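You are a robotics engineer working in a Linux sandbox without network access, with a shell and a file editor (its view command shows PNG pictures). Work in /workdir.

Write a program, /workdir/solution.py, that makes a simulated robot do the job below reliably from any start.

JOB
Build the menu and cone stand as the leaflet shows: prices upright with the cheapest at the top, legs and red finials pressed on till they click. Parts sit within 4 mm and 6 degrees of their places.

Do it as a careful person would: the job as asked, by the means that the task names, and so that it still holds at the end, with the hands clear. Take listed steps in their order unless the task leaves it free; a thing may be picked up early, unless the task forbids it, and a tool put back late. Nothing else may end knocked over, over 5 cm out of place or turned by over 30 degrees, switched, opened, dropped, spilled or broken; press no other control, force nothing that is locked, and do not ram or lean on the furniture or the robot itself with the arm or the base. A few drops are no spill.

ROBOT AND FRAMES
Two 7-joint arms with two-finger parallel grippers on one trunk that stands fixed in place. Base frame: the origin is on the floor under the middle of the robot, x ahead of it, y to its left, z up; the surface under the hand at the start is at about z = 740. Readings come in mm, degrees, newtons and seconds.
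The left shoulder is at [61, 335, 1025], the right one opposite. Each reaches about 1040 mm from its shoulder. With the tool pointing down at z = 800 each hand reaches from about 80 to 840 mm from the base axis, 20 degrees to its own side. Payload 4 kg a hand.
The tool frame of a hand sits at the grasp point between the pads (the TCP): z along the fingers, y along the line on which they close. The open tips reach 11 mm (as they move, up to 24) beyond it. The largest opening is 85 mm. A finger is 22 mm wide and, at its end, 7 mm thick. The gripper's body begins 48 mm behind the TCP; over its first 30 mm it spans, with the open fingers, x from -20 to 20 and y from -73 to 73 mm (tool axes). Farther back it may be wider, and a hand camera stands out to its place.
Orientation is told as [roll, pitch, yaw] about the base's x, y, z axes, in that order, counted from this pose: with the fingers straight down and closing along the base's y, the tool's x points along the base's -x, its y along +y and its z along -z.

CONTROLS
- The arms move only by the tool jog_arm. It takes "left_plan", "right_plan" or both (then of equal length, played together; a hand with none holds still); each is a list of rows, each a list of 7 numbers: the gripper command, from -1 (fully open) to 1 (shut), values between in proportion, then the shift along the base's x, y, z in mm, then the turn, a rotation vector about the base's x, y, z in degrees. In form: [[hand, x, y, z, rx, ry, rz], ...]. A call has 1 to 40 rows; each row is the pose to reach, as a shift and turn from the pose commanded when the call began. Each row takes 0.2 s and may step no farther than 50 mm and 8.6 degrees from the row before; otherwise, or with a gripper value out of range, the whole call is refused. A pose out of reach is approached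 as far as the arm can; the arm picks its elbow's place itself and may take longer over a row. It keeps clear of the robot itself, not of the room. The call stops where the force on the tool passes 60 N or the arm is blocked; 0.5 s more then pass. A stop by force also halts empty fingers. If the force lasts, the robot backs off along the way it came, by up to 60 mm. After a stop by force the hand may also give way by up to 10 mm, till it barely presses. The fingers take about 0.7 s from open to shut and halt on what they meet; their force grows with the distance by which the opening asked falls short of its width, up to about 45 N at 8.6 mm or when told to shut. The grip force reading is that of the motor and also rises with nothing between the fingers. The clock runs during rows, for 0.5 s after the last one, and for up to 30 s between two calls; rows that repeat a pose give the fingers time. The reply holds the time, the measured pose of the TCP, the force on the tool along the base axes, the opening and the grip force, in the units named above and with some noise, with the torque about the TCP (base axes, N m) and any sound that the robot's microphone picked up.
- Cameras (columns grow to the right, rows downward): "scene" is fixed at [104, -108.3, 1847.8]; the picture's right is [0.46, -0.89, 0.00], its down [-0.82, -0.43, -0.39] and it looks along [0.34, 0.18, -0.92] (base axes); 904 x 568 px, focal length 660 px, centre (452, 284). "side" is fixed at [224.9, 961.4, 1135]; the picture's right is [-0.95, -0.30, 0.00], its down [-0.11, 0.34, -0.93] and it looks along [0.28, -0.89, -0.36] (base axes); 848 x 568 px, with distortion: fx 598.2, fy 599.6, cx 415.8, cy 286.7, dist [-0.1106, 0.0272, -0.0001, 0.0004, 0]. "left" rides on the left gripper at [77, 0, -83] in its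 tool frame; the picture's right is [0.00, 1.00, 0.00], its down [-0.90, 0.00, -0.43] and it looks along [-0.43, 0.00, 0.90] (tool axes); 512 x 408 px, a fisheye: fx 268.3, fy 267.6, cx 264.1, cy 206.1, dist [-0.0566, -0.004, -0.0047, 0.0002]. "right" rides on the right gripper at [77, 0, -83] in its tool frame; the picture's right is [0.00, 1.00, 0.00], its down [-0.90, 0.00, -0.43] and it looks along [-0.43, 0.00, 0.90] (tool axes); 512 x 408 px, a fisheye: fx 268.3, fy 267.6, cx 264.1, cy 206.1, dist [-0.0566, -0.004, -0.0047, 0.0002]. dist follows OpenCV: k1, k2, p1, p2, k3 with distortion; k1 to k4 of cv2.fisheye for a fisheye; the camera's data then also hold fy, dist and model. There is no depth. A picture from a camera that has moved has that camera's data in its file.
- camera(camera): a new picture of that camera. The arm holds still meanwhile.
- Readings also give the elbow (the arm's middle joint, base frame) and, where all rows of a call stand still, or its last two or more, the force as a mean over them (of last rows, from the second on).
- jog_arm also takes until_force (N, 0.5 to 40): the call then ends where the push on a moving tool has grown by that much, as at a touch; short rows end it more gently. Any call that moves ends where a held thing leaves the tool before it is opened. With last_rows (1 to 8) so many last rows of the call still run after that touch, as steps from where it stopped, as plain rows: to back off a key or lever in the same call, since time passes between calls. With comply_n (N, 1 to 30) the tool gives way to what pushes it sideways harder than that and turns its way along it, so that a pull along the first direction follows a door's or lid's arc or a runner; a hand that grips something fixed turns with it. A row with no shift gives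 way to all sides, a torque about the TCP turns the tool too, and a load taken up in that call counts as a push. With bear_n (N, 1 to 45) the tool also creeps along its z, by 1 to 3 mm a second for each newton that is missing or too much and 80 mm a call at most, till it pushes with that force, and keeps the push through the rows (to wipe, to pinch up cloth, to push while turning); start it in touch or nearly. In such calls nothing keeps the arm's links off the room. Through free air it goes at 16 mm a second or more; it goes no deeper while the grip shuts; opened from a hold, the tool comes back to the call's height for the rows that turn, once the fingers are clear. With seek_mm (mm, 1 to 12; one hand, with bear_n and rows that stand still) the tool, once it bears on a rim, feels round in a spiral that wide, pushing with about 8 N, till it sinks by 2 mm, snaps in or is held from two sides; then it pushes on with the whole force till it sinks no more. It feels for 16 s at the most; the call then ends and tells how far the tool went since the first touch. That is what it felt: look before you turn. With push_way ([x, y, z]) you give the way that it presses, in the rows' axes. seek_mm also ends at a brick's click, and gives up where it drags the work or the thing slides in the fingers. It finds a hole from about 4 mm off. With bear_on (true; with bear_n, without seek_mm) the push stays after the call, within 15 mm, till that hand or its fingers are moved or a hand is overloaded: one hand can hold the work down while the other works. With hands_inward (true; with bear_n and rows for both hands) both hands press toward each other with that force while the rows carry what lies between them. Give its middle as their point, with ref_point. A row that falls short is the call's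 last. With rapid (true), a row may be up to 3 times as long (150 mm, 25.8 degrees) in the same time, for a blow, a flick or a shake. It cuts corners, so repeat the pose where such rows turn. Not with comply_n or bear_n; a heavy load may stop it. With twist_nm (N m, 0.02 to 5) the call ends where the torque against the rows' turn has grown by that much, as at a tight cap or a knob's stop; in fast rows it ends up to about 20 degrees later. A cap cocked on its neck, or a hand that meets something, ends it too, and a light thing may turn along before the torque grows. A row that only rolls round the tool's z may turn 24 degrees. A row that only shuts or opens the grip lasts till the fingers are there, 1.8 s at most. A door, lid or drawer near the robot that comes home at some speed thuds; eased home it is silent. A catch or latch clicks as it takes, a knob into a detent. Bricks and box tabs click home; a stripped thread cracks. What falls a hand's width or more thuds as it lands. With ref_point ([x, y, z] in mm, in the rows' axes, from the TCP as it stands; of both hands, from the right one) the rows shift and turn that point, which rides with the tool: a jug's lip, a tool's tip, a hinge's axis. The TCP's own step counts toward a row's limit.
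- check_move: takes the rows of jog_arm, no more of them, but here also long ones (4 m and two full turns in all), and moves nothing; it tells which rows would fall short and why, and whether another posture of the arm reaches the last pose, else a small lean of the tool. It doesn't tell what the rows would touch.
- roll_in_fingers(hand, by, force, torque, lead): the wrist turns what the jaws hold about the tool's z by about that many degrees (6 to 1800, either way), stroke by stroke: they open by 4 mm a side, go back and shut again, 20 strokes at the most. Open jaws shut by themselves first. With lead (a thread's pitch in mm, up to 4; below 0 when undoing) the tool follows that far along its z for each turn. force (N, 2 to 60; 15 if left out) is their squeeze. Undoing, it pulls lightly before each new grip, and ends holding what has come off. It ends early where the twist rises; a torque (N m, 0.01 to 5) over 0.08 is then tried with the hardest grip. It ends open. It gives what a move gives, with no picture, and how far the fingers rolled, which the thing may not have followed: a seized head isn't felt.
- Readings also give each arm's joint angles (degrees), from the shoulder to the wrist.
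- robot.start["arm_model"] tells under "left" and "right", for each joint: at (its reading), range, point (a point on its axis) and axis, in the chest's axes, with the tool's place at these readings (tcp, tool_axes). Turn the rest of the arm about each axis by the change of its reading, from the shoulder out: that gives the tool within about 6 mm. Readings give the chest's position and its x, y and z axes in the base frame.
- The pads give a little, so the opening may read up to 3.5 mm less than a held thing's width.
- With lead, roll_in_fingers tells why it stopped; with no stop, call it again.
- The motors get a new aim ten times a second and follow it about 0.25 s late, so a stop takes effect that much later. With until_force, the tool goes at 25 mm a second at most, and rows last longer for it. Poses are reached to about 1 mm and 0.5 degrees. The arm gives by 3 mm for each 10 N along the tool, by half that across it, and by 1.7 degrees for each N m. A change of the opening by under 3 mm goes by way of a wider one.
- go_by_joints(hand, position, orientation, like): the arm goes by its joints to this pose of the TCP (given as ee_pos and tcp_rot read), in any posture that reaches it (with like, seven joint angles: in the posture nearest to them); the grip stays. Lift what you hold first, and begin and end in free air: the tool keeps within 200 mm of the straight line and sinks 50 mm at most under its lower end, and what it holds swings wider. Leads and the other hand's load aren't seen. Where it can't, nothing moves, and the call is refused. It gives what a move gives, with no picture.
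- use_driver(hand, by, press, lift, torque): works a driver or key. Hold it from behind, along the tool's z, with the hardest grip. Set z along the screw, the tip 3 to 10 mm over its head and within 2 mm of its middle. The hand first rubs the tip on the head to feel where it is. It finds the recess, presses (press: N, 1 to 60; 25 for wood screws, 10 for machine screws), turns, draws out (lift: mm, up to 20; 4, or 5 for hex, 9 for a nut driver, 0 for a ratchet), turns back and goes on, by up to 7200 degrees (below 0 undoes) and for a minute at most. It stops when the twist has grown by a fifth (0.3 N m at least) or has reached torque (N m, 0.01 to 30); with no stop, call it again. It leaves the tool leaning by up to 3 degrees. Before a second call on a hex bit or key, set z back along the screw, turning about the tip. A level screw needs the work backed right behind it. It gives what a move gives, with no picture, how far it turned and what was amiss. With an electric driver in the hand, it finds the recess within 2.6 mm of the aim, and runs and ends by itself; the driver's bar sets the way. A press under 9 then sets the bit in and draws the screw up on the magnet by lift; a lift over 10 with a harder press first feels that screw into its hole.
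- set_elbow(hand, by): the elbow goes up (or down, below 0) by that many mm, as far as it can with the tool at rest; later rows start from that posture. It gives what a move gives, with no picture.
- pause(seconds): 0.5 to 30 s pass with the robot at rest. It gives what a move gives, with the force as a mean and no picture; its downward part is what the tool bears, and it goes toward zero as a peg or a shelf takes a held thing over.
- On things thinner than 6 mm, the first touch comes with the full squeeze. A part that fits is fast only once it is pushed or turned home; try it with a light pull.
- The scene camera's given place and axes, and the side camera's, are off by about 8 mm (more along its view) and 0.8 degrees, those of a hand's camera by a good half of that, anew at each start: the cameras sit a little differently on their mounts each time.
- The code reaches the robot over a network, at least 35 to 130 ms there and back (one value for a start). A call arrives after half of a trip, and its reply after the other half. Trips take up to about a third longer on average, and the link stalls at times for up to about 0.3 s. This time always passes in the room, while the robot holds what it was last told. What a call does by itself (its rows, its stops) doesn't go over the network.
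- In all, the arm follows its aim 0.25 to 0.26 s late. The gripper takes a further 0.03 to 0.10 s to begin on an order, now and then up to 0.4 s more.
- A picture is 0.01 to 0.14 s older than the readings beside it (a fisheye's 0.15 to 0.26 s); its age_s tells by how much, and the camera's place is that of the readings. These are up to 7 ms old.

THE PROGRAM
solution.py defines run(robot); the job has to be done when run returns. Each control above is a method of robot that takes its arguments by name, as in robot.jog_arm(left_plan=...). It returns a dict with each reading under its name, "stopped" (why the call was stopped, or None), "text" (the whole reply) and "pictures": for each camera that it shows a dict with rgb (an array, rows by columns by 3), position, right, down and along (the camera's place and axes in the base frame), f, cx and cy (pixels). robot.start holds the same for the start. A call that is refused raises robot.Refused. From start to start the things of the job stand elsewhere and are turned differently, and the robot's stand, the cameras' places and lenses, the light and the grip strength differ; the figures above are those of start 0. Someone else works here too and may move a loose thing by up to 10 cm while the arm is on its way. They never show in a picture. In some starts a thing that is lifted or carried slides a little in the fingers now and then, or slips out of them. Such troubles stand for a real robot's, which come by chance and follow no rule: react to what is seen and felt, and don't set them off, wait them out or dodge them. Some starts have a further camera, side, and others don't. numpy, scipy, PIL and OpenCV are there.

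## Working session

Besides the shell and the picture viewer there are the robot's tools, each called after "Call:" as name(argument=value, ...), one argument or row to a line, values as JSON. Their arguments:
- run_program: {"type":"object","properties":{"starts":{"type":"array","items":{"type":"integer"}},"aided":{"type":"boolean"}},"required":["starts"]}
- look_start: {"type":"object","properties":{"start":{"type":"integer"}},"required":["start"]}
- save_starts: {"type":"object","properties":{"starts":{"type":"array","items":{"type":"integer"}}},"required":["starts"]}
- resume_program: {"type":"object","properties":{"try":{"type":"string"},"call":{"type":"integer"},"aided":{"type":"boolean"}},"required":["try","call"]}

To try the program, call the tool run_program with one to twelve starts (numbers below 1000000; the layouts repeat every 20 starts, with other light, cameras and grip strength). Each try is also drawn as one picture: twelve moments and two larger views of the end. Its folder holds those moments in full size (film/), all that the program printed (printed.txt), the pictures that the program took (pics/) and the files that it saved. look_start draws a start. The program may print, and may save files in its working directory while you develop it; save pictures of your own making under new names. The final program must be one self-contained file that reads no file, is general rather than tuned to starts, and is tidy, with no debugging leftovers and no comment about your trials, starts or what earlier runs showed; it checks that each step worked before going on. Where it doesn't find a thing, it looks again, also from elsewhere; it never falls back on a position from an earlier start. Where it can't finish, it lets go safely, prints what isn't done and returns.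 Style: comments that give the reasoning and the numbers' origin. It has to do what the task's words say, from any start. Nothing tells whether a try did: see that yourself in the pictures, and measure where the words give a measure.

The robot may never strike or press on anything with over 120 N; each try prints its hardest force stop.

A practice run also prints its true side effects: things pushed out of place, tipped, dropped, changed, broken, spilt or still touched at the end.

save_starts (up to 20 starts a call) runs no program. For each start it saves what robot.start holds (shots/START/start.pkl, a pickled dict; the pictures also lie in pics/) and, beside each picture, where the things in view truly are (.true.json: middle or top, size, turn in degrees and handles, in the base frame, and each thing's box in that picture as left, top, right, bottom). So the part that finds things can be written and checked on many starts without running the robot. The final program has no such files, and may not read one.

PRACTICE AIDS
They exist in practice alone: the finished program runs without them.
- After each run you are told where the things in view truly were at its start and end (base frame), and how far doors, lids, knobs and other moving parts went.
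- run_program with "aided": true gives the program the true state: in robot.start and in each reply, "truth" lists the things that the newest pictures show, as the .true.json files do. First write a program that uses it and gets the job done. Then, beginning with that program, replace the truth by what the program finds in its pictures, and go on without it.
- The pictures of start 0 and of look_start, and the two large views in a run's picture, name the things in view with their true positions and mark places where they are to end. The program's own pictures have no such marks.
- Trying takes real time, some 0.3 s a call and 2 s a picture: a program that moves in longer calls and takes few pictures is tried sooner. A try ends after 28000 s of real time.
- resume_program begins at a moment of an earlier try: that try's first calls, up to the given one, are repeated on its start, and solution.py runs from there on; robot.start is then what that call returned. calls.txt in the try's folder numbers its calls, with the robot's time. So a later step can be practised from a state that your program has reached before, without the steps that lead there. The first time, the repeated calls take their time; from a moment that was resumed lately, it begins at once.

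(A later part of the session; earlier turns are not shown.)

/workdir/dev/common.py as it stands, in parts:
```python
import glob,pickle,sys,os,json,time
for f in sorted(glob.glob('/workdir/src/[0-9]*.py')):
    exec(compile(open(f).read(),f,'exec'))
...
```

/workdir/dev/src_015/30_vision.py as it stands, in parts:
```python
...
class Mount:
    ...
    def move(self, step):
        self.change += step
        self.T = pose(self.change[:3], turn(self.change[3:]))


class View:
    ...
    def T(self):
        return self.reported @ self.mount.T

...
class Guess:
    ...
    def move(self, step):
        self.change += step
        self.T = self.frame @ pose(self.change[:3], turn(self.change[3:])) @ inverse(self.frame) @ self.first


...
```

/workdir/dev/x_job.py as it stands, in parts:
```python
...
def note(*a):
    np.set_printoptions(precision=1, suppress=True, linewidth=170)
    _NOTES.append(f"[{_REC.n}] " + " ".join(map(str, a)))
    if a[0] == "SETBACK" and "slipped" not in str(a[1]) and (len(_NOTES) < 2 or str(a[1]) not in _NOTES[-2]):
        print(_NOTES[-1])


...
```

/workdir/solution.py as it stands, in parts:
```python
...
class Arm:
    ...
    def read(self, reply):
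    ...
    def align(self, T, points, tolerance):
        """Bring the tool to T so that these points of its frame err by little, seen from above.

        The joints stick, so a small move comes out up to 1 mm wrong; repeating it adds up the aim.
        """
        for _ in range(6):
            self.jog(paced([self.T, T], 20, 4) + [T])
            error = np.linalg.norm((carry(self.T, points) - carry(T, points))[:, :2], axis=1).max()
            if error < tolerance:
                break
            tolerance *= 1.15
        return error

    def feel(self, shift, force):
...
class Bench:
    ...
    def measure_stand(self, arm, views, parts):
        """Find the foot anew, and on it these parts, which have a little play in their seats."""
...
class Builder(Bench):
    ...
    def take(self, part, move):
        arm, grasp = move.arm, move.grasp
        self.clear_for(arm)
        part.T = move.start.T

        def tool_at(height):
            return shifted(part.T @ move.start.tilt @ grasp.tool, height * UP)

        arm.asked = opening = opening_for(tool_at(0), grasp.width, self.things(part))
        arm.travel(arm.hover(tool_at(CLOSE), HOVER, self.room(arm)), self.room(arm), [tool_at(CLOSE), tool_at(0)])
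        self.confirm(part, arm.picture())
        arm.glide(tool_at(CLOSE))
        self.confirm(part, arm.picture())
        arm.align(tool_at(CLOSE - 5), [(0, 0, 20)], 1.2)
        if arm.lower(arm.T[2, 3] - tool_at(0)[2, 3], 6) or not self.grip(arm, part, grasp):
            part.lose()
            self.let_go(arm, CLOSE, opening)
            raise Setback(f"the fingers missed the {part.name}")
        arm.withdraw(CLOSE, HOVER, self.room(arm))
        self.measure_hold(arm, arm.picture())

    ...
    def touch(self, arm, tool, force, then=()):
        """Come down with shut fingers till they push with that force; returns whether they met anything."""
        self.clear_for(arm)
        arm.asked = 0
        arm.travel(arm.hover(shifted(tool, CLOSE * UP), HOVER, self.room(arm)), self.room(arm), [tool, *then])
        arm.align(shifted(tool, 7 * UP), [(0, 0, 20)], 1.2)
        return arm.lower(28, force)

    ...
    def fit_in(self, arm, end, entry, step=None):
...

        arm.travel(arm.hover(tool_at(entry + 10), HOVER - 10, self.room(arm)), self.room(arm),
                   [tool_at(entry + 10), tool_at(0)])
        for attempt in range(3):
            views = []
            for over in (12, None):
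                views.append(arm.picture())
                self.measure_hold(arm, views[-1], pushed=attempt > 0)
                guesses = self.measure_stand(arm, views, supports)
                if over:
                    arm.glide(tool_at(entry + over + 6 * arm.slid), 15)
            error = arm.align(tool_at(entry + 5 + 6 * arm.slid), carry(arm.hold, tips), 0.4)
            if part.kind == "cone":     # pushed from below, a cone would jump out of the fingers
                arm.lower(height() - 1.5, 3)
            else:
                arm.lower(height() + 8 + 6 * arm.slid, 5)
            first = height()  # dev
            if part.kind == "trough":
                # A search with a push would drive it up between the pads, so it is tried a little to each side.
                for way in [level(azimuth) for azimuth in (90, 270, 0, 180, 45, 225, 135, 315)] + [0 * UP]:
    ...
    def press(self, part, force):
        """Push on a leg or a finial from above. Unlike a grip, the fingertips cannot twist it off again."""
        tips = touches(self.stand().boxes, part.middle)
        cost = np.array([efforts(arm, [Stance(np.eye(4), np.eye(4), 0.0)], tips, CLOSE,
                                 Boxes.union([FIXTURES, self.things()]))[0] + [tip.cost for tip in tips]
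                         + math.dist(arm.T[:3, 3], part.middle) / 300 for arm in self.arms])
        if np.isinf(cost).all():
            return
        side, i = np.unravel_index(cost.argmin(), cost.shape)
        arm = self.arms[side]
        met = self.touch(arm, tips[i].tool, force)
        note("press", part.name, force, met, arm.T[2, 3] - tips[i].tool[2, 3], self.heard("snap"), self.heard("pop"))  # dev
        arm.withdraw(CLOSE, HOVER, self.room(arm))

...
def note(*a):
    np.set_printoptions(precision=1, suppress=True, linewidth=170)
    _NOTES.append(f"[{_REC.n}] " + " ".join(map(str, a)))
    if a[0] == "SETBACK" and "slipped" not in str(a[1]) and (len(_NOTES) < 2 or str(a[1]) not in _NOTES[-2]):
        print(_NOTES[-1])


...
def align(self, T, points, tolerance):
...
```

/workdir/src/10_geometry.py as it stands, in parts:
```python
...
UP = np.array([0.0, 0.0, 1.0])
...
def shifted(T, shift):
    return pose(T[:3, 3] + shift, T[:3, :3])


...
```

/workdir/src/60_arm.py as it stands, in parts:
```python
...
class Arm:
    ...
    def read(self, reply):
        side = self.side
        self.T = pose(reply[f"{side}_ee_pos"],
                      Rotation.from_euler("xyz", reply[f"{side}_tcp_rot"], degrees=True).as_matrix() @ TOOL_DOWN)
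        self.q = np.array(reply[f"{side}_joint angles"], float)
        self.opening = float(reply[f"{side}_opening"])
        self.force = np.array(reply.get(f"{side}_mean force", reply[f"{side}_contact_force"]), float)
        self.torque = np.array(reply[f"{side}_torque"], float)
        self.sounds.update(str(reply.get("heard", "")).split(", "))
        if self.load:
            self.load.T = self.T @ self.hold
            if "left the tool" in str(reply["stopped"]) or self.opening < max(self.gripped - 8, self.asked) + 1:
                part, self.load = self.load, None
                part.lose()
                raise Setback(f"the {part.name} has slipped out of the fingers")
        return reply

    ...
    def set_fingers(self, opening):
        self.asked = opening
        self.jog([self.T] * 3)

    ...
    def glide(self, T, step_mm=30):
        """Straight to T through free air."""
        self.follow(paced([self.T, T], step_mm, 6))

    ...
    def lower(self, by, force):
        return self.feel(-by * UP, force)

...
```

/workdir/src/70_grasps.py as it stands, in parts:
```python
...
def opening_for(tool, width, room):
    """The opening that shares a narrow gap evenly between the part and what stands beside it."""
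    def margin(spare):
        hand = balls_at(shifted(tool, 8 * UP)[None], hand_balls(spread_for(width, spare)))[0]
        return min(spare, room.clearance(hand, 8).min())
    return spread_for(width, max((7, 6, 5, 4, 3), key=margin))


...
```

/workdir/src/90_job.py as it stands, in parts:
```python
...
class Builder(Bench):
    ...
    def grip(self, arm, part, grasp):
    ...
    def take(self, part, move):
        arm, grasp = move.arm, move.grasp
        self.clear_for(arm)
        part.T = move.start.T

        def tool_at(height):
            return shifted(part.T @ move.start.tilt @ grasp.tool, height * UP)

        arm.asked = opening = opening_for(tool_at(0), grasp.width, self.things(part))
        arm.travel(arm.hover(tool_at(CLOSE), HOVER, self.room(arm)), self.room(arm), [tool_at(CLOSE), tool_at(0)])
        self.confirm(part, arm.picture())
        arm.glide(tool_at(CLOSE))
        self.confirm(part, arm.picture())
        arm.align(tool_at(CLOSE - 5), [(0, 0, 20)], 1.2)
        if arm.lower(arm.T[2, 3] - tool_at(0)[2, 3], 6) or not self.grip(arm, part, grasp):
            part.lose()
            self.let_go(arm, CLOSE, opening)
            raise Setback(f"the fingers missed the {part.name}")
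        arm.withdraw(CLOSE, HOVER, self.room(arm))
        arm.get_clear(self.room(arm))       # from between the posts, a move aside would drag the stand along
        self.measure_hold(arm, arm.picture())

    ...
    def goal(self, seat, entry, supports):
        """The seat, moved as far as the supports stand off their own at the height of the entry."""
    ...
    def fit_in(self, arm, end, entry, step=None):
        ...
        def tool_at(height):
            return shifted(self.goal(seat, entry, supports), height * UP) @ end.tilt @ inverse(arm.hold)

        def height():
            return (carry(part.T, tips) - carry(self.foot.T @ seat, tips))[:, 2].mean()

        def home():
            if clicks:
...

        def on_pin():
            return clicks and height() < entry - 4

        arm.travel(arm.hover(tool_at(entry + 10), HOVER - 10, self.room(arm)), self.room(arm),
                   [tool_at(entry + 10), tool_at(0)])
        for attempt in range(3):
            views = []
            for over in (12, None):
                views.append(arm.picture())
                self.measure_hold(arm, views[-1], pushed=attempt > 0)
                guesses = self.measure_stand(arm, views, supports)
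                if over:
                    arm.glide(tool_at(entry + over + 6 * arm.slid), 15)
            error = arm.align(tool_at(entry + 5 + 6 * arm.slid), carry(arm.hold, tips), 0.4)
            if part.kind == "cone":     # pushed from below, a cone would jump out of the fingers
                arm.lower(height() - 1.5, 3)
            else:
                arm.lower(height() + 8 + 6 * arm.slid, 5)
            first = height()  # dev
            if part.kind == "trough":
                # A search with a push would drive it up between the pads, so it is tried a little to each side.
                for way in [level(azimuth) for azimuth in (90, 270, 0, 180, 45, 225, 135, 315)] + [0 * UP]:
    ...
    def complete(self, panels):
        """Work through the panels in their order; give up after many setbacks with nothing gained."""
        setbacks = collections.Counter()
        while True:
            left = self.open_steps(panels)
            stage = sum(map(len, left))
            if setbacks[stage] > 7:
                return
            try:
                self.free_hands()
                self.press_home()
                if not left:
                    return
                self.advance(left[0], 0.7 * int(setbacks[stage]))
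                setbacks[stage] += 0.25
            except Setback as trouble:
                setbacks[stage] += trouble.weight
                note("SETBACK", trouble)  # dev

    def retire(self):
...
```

```bash
cd /workdir; export OMP_NUM_THREADS=1 OPENBLAS_NUM_THREADS=1; python3 - <<'E'
import sys;sys.path.insert(0,'dev');from ed import *
sub('90_job.py','''        if arm.lower(arm.T[2, 3] - tool_at(0)[2, 3], 6) or not self.grip(arm, part, grasp):
''','''        blocked = arm.lower(height(), 6)
        if blocked and height() < 8:        # the fingers are astride the part, so their backs have met a neighbour
            arm.set_fingers(min(opening - 4, grasp.width + 6))
            blocked = arm.lower(height(), 6)
        if blocked or not self.grip(arm, part, grasp):
''')
sub('90_job.py','''        arm.asked = opening = opening_for(tool_at(0)''','''        def height():
            return arm.T[2, 3] - tool_at(0)[2, 3]

        arm.asked = opening = opening_for(tool_at(0)''')
sub('90_job.py','''        def tool_at(height):
            return shifted(part.T @ move.start.tilt @ grasp.tool, height * UP)
''','''        def tool_at(over):
            return shifted(part.T @ move.start.tilt @ grasp.tool, over * UP)
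''')
sub('90_job.py','''        def tool_at(height):
            return shifted(self.goal(seat, entry, supports), height * UP)''','''        def tool_at(over):
            return shifted(self.goal(seat, entry, supports), over * UP)''')
sub('90_job.py','''            for over in (12, None):
''','''            for lower_to in (12, None):
''')
sub('90_job.py','''                if over:
                    arm.glide(tool_at(entry + over + 6 * arm.slid), 15)
''','''                if lower_to:
                    arm.glide(tool_at(entry + lower_to + 6 * arm.slid), 15)
''')
E
cat dev/t_dry.py; (timeout 550 python3 dev/t_dry.py 005_start0 006_start19 006_start8 2>&1 | tail -8 | cut -c1-200) & (timeout 550 python3 dev/t_dry.py 007_start16 006_start13 006_start1 2>&1 | tail -8 | cut -c1-200); wait
```

```text
# dry run of the executor against a perfect kinematic robot: finds crashes and planning failures
exec(open('/workdir/dev/common.py').read())
def note(*a):
    if a[0]=='SETBACK' or '-v' in sys.argv: print(*a,flush=True)
class Dry:
    class Refused(Exception): pass
    def __init__(s,b): s.b=b;s.rows=0
    def rep(s,**k):
        r={'stopped':None,**k}
        for a in s.b.arms:
            T=getattr(a,'_T',a.T);r.update({a.side+'_ee_pos':T[:3,3],a.side+'_tcp_rot':Rotation.from_matrix(T[:3,:3]@TOOL_DOWN).as_euler('xyz',degrees=True),a.side+'_joint angles':getattr(a,'_q',a.q),a.side+'_opening':getattr(a,'_o',85),a.side+'_contact_force':[0,0,0],a.side+'_torque':[0,0,0]})
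        return r
    def jog_arm(s,**k):
        a=s.b.arms['right_plan' in k];rows=np.array(k[a.side+'_plan']);assert len(rows)<=40;s.rows+=len(rows)+2.5
        prev=a.T;q=a.q
        for r in rows:
            T=pose(a.T[:3,3]+r[1:4],turn(r[4:])@a.T[:3,:3]);d,g=gap(T,prev);assert d<50 and g<8.6,(d,g);prev=T
            q=a.chain.polish(q[None],T[None])[0][0]
        if 'until_force' in k and a.load and a.load.kind!='cone' and len(rows)>1: T=shifted(T,5*UP)
        a._T=T;e=a.chain.easiest(T[None])[0][0];a._q=q if not np.isfinite(a.chain.strain(e)) or abs(e-q).max()>100 else a.chain.polish(e[None],T[None])[0][0]
        a._o=max(a.asked,getattr(a,'_w',0))
        return s.rep(heard="snap" if "until_force" in k and (a.asked==0 and not a.load or a.load and a.load.kind in CLICKING and a.T[2,3]>800) else "")
    def check_move(s,**k): return {}
    def set_elbow(s,**k): return s.rep()
    def pause(s,**k): return s.rep()
    width=0
class G: firmness=support=1;change=np.zeros(6);sure=True
Arm.picture=lambda s:None
Bench.confirm=lambda *a:None;Bench.measure_hold=lambda *a,**k:G;Bench.measure_stand=lambda *a:[G];Bench.take_stock=lambda s,v:setattr(s,'table',s._table)
fit=lambda *a,**k:None
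_grip=Builder.grip
def grip(s,arm,part,grasp): arm._w=grasp.width;return _grip(s,arm,part,grasp)
Builder.grip=grip
Bench.check_seated=lambda *a:None;is_shown=lambda *a:True
def dry(run):
    b=stock(run);b.__class__=Builder;b.robot=Dry(b)
    for a in b.arms:a.robot=b.robot
    return b
for run in sys.argv[1:] if not globals().get('LIB') else ():
    if run[0]=='-':continue
    b=dry(run);t0=time.time();b._table,b.table=b.table,None
    b.build();print(run,[p.name for p in b.parts[2:] if p.step is None],'rows s',b.robot.rows*.2,round(time.time()-t0),flush=True)
The stand is built.
007_start16 [] rows s 616.0 94
The stand is built.
006_start13 [] rows s 577.0 66
The stand is built.
006_start1 [] rows s 587.5 66
The stand is built.
005_start0 [] rows s 617.7 81
The stand is built.
006_start19 [] rows s 603.0 90
The stand is built.
006_start8 [] rows s 611.1 144
```

```bash
cd /workdir; cat src/10_geometry.py | sed -n 1,60p; grep -n "# dev" src/* | cut -c1-130 | grep -v "note("; grep -n "note(" src/* | grep -v "# dev"
```

```text
import collections
import functools
import itertools
import math

import cv2
import numpy as np
from scipy.linalg import eigh
from scipy.sparse.csgraph import dijkstra
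from scipy.spatial import KDTree
from scipy.spatial.transform import Rotation

# ======================================================================
# Poses: 4x4 matrices in mm; angles in degrees
# ======================================================================

TABLE_Z = 740.0
TOOL_DOWN = np.diag([-1.0, 1.0, -1.0])      # the tool's axes at roll = pitch = yaw = 0
X, Y, Z = np.eye(3)                         # the axes of a part or of the tool
UP = np.array([0.0, 0.0, 1.0])


def turn(vector):
    """Rotation matrix of a rotation vector."""
    return Rotation.from_rotvec(np.asarray(vector, float), degrees=True).as_matrix()


def turn_of(matrix):
    """Rotation vector of a rotation matrix."""
    return Rotation.from_matrix(matrix).as_rotvec(degrees=True)


def pose(place=(0, 0, 0), axes=None):
    T = np.eye(4)
    T[:3, 3] = place
    if axes is not None:
        T[:3, :3] = axes
    return T


def yawed(place, yaw):
    return pose(place, turn([0, 0, yaw]))


def inverse(T):
    return pose(-T[:3, :3].T @ T[:3, 3], T[:3, :3].T)


def carry(T, points):
    return np.asarray(points, float) @ T[:3, :3].T + T[:3, 3]


def shifted(T, shift):
    return pose(T[:3, 3] + shift, T[:3, :3])


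def turned(T, vector, about):
    """T turned by a rotation vector about a point, both in the base frame."""
    R = turn(vector)
    return pose(about + R @ (T[:3, 3] - about), R @ T[:3, :3])
src/80_bench.py:334:        return [foot] + guesses  # dev
src/90_job.py:305:            first = height()  # dev
```

```bash
cd /workdir; cat > dev/strip.py <<'E'
# builds the tidy solution.py from src
import glob,re,ast,sys,py_compile
s=''.join(open(f).read() for f in sorted(glob.glob('/workdir/src/[0-9]*.py')))
s=''.join(l for l in s.splitlines(True) if not l.rstrip().endswith('# dev'))
for a,b in (('guesses = self.measure_stand(','self.measure_stand('),('error = arm.align(','arm.align('),('            tolerance *= 1.15\n        return error\n','            tolerance *= 1.15\n'),('        met = self.touch(arm, tips[i].tool, force)','        self.touch(arm, tips[i].tool, force)')):
    assert s.count(a)==1,a
    s=s.replace(a,b)
assert 'note(' not in s
out=sys.argv[1] if len(sys.argv)>1 else '/workdir/solution.py'
open(out,'w').write(s);py_compile.compile(out,doraise=True)
t=ast.parse(s)
loads={n.id for n in ast.walk(t) if isinstance(n,ast.Name) and isinstance(n.ctx,ast.Load)}|{n.attr for n in ast.walk(t) if isinstance(n,ast.Attribute) and isinstance(n.ctx,ast.Load)}
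print('unused defs',[n.name for n in ast.walk(t) if isinstance(n,(ast.FunctionDef,ast.ClassDef)) and n.name not in loads and not n.name.startswith('__')])
print('unused attrs',{n.attr for n in ast.walk(t) if isinstance(n,ast.Attribute) and isinstance(n.ctx,ast.Store) and n.attr not in loads})
print('unused globals',{n.id for n in ast.walk(t) if isinstance(n,ast.Name) and isinstance(n.ctx,ast.Store) and n.id not in loads})
for f in ast.walk(t):
    if isinstance(f,ast.FunctionDef):
        L={n.id for n in ast.walk(f) if isinstance(n,ast.Name) and isinstance(n.ctx,ast.Load)}
        u=[n.id for n in ast.walk(f) if isinstance(n,ast.Name) and isinstance(n.ctx,ast.Store) and n.id not in L and n.id!='_']+[a.arg for a in f.args.args if a.arg not in L and a.arg!='self']
        if u: print('unused in',f.name,u)
print(len(s.splitlines()),'lines; longest',max(map(len,s.splitlines())),sum(len(l)>125 for l in s.splitlines()))
E
python3 dev/strip.py /tmp/tidy.py; sed -n 1,124p src/30_vision.py; head -c 600 runs/017_start81/calls.txt
```

```text
unused defs ['run']
unused attrs {'torque'}
unused globals {'_'}
2627 lines; longest 128 2
# ======================================================================
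# Pictures, and fitting the parts' shapes to their edges
# ======================================================================

# Shades, as mean and spread of (ln R/G, ln B/G, mean ln level) less the table cloth's own.
# Taking the cloth as the reference cancels the camera's colour cast and exposure.
SHADES = {
    "cloth": ((0.0, 0.0, -0.05), (0.05, 0.05, 0.40)),
    "white": ((0.11, 0.09, 0.80), (0.05, 0.06, 0.28)),
    "yellow": ((0.22, -0.72, 0.45), (0.08, 0.15, 0.30)),
    "orange": ((0.52, -0.45, 0.30), (0.07, 0.09, 0.30)),
    "purple": ((0.34, 0.55, 0.10), (0.08, 0.10, 0.35)),
    "brown": ((0.35, -0.05, -0.15), (0.07, 0.07, 0.30)),
    "pink": ((0.42, 0.15, 0.60), (0.07, 0.05, 0.28)),
    "blue": ((0.04, 0.31, -0.15), (0.06, 0.08, 0.35)),
    "beech": ((0.32, -0.22, 0.42), (0.06, 0.06, 0.26)),
    "red": ((0.87, 0.04, 0.10), (0.16, 0.07, 0.40)),
}
SHADE_STEP = np.float32([0.025, 0.025, 0.1])


def shade_table():
    """Over a grid of colours: how likely each is of each shade, from 0 to 255.

    A face turned from the light is much darker than the top, and there as in glare the hue pales.
    """
    grid = np.stack(np.meshgrid(*(np.arange(-n, n + 1) for n in (60, 60, 20)), indexing="ij"), -1) * SHADE_STEP
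    odds = np.zeros(grid.shape[:3] + (len(SHADES),), np.float32)
    for i, ((red, blue, light), spread) in enumerate(SHADES.values()):
        for share, hue, lighter in ((1, 1, 0), (0.3, 0.85, -0.8), (0.12, 0.72, 0.2)):
            off = (grid - np.float32([hue * red, hue * blue, light + lighter])) / np.float32(spread)
            odds[..., i] += share * (1 + (off ** 2).sum(-1) / 8) ** -5.5
    return np.uint8(odds * (255 / (odds.sum(-1, keepdims=True) + 0.002)))


SHADE_TABLE = shade_table()


def shade_numbers(names):
    return [list(SHADES).index(name) for name in names]


class Mount:
    """How a camera truly sits against the place it reports (6 numbers, in its own axes)."""

    def __init__(self, spread_mm, spread_deg):
        self.spread = np.array([spread_mm] * 3 + [spread_deg] * 3)
        self.change = np.zeros(6)
        self.T = np.eye(4)
        self.cloth = None       # the table cloth's shade in this camera

    def move(self, step):
        self.change += step
        self.T = pose(self.change[:3], turn(self.change[3:]))


class View:
    """One picture. For a hand camera, `hand` gives the gripper's boxes in the base frame."""

    def __init__(self, picture, mount, hand=None):
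        self.mount, self.hand = mount, hand or Boxes()
        u, _, v = np.linalg.svd(np.array([picture["right"], picture["down"], picture["along"]], float).T)
        self.reported = pose(picture["position"], u @ v)
        self.focal = np.array([picture["f"], picture.get("fy", picture["f"])], float)
        self.centre = np.array([picture["cx"], picture["cy"]], float)
        self.fisheye = picture.get("model") == "fisheye"
        self.dist = np.array(picture.get("dist", [0] * 5), float)
        self.rgb = np.asarray(picture["rgb"])
        # Colour differences count double, as dark wood on the green cloth differs in little else.
        self.tones = cv2.cvtColor(self.rgb.astype(np.float32), cv2.COLOR_RGB2YCrCb) * np.float32([1, 2, 2])
        self.usable = np.zeros(self.rgb.shape[:2], np.uint8)
        self.usable[3:-3, 3:-3] = 1
        if self.fisheye:    # the picture's corners are black beyond 262 px from its middle
            rows, columns = np.indices(self.usable.shape)
            self.usable[np.hypot(columns - self.centre[0], rows - self.centre[1]) > 250] = 0

    @property
    def T(self):
        return self.reported @ self.mount.T

    def project(self, points):
        T = self.T
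        p = (points - T[:3, 3]) @ T[:3, :3]
        r = np.hypot(p[..., 0], p[..., 1]) + 1e-9
        k = self.dist
        if self.fisheye:
            t = np.minimum(np.arctan2(r, p[..., 2]), 1.4)
            scale = t * (1 + t ** 2 * (k[0] + t ** 2 * (k[1] + t ** 2 * (k[2] + t ** 2 * k[3])))) / r
        else:
            t = np.minimum(r / np.maximum(p[..., 2], 1e-6), 1.5)
            scale = t * (1 + t ** 2 * (k[0] + t ** 2 * (k[1] + t ** 2 * k[4]))) / r
        return p[..., :2] * scale[..., None] * self.focal + self.centre

    def rays(self, pixels):
        K = np.array([[self.focal[0], 0, self.centre[0]], [0, self.focal[1], self.centre[1]], [0, 0, 1]])
        undo = cv2.fisheye.undistortPoints if self.fisheye else cv2.undistortPoints
        flat = undo(np.asarray(pixels, float).reshape(-1, 1, 2), K, self.dist).reshape(-1, 2)
        return unit(np.c_[flat, np.ones(len(flat))]) @ self.T[:3, :3].T

    @staticmethod
    def inside(pixels, mask):
        height, width = mask.shape
        u, v = np.rint(pixels[..., 0]).astype(int), np.rint(pixels[..., 1]).astype(int)
        return mask[np.clip(v, 0, height - 1), np.clip(u, 0, width - 1)] > 0

    def shows(self, points, others=None):
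        """The points' pixels, and which of them neither the hand nor those boxes hide."""
        pixels = self.project(points)
        seen = self.inside(pixels, self.usable)
        seen[seen] = ~Boxes.union([self.hand, others or Boxes()]).hide(points[seen], self.T[:3, 3])
        return pixels, seen

    def clear(self):
        """1 where the picture doesn't show the gripper."""
        height, width = self.usable.shape
        pixels = np.stack(np.meshgrid(np.arange(2, width, 4), np.arange(2, height, 4)), -1)
        hidden = np.isfinite(self.hand.depths(self.T[:3, 3], self.rays(pixels))).reshape(pixels.shape[:2])
        return self.usable * (cv2.resize(hidden.astype(np.float32), (width, height)) < 0.1)

    def shades(self):
        """How likely each pixel is to be of each shade: (rows, columns, shades)."""
        logs = np.log(cv2.GaussianBlur(self.rgb.astype(np.float32), (0, 0), 0.6) + 8)
        shade = np.stack([logs[..., 0] - logs[..., 1], logs[..., 2] - logs[..., 1], logs.mean(2)], -1)
1 1.5 s jog_arm
2 2.7 s jog_arm
3 2.8 s check_move
4 9.4 s jog_arm
5 9.6 s check_move
6 18.2 s jog_arm
7 19.2 s jog_arm
8 20.3 s pause
9 20.3 s camera
10 20.5 s check_move
11 22.6 s jog_arm
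12 23.7 s pause
13 23.8 s camera
14 23.9 s check_move
15 26.9 s jog_arm
16 28.0 s pause
17 28.1 s camera
18 28.3 s check_move
19 30.6 s jog_arm
20 31.7 s pause
21 31.8 s camera
22 32.0 s check_move
23 35.0 s jog_arm
24 36.1 s pause
25 36.2 s camera
26 36.3 s check_move
27 38.5 s jog_arm
28 39.6 s pause
29 39.6 s camera
30 39.8 s check_move
31 44.5 s jog_arm
32 44.6 s check_move
33 47.6 s jog_arm
34 48.7 s p
```

```bash
cd /workdir; grep -n "\.force\|\.torque" src/*; python3 - <<'E'
import sys;sys.path.insert(0,'dev');from ed import *
sub('60_arm.py','''        self.force = np.array(reply.get(f"{side}_mean force", reply[f"{side}_contact_force"]), float)
        self.torque = np.array(reply[f"{side}_torque"], float)
''','')
sub('90_job.py','''                note("SETBACK", trouble)  # dev
''','''                print(f"Setback: {trouble}.")
                note("SETBACK", trouble)  # dev
''')
s=open('dev/x_job.py').read();i=s.index('    if a[0] == "SETBACK"');j=s.index('\n\ndef run');open('dev/x_job.py','w').write(s[:i]+s[j:])
E
grep -n "\.force\|\.torque" src/*; cp -r src dev/src_018; dev/build.sh dev/rec.py dev/x_job.py
```

```text
src/60_arm.py:53:        self.force = np.array(reply.get(f"{side}_mean force", reply[f"{side}_contact_force"]), float)
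src/60_arm.py:54:        self.torque = np.array(reply[f"{side}_torque"], float)
2693 solution.py
```

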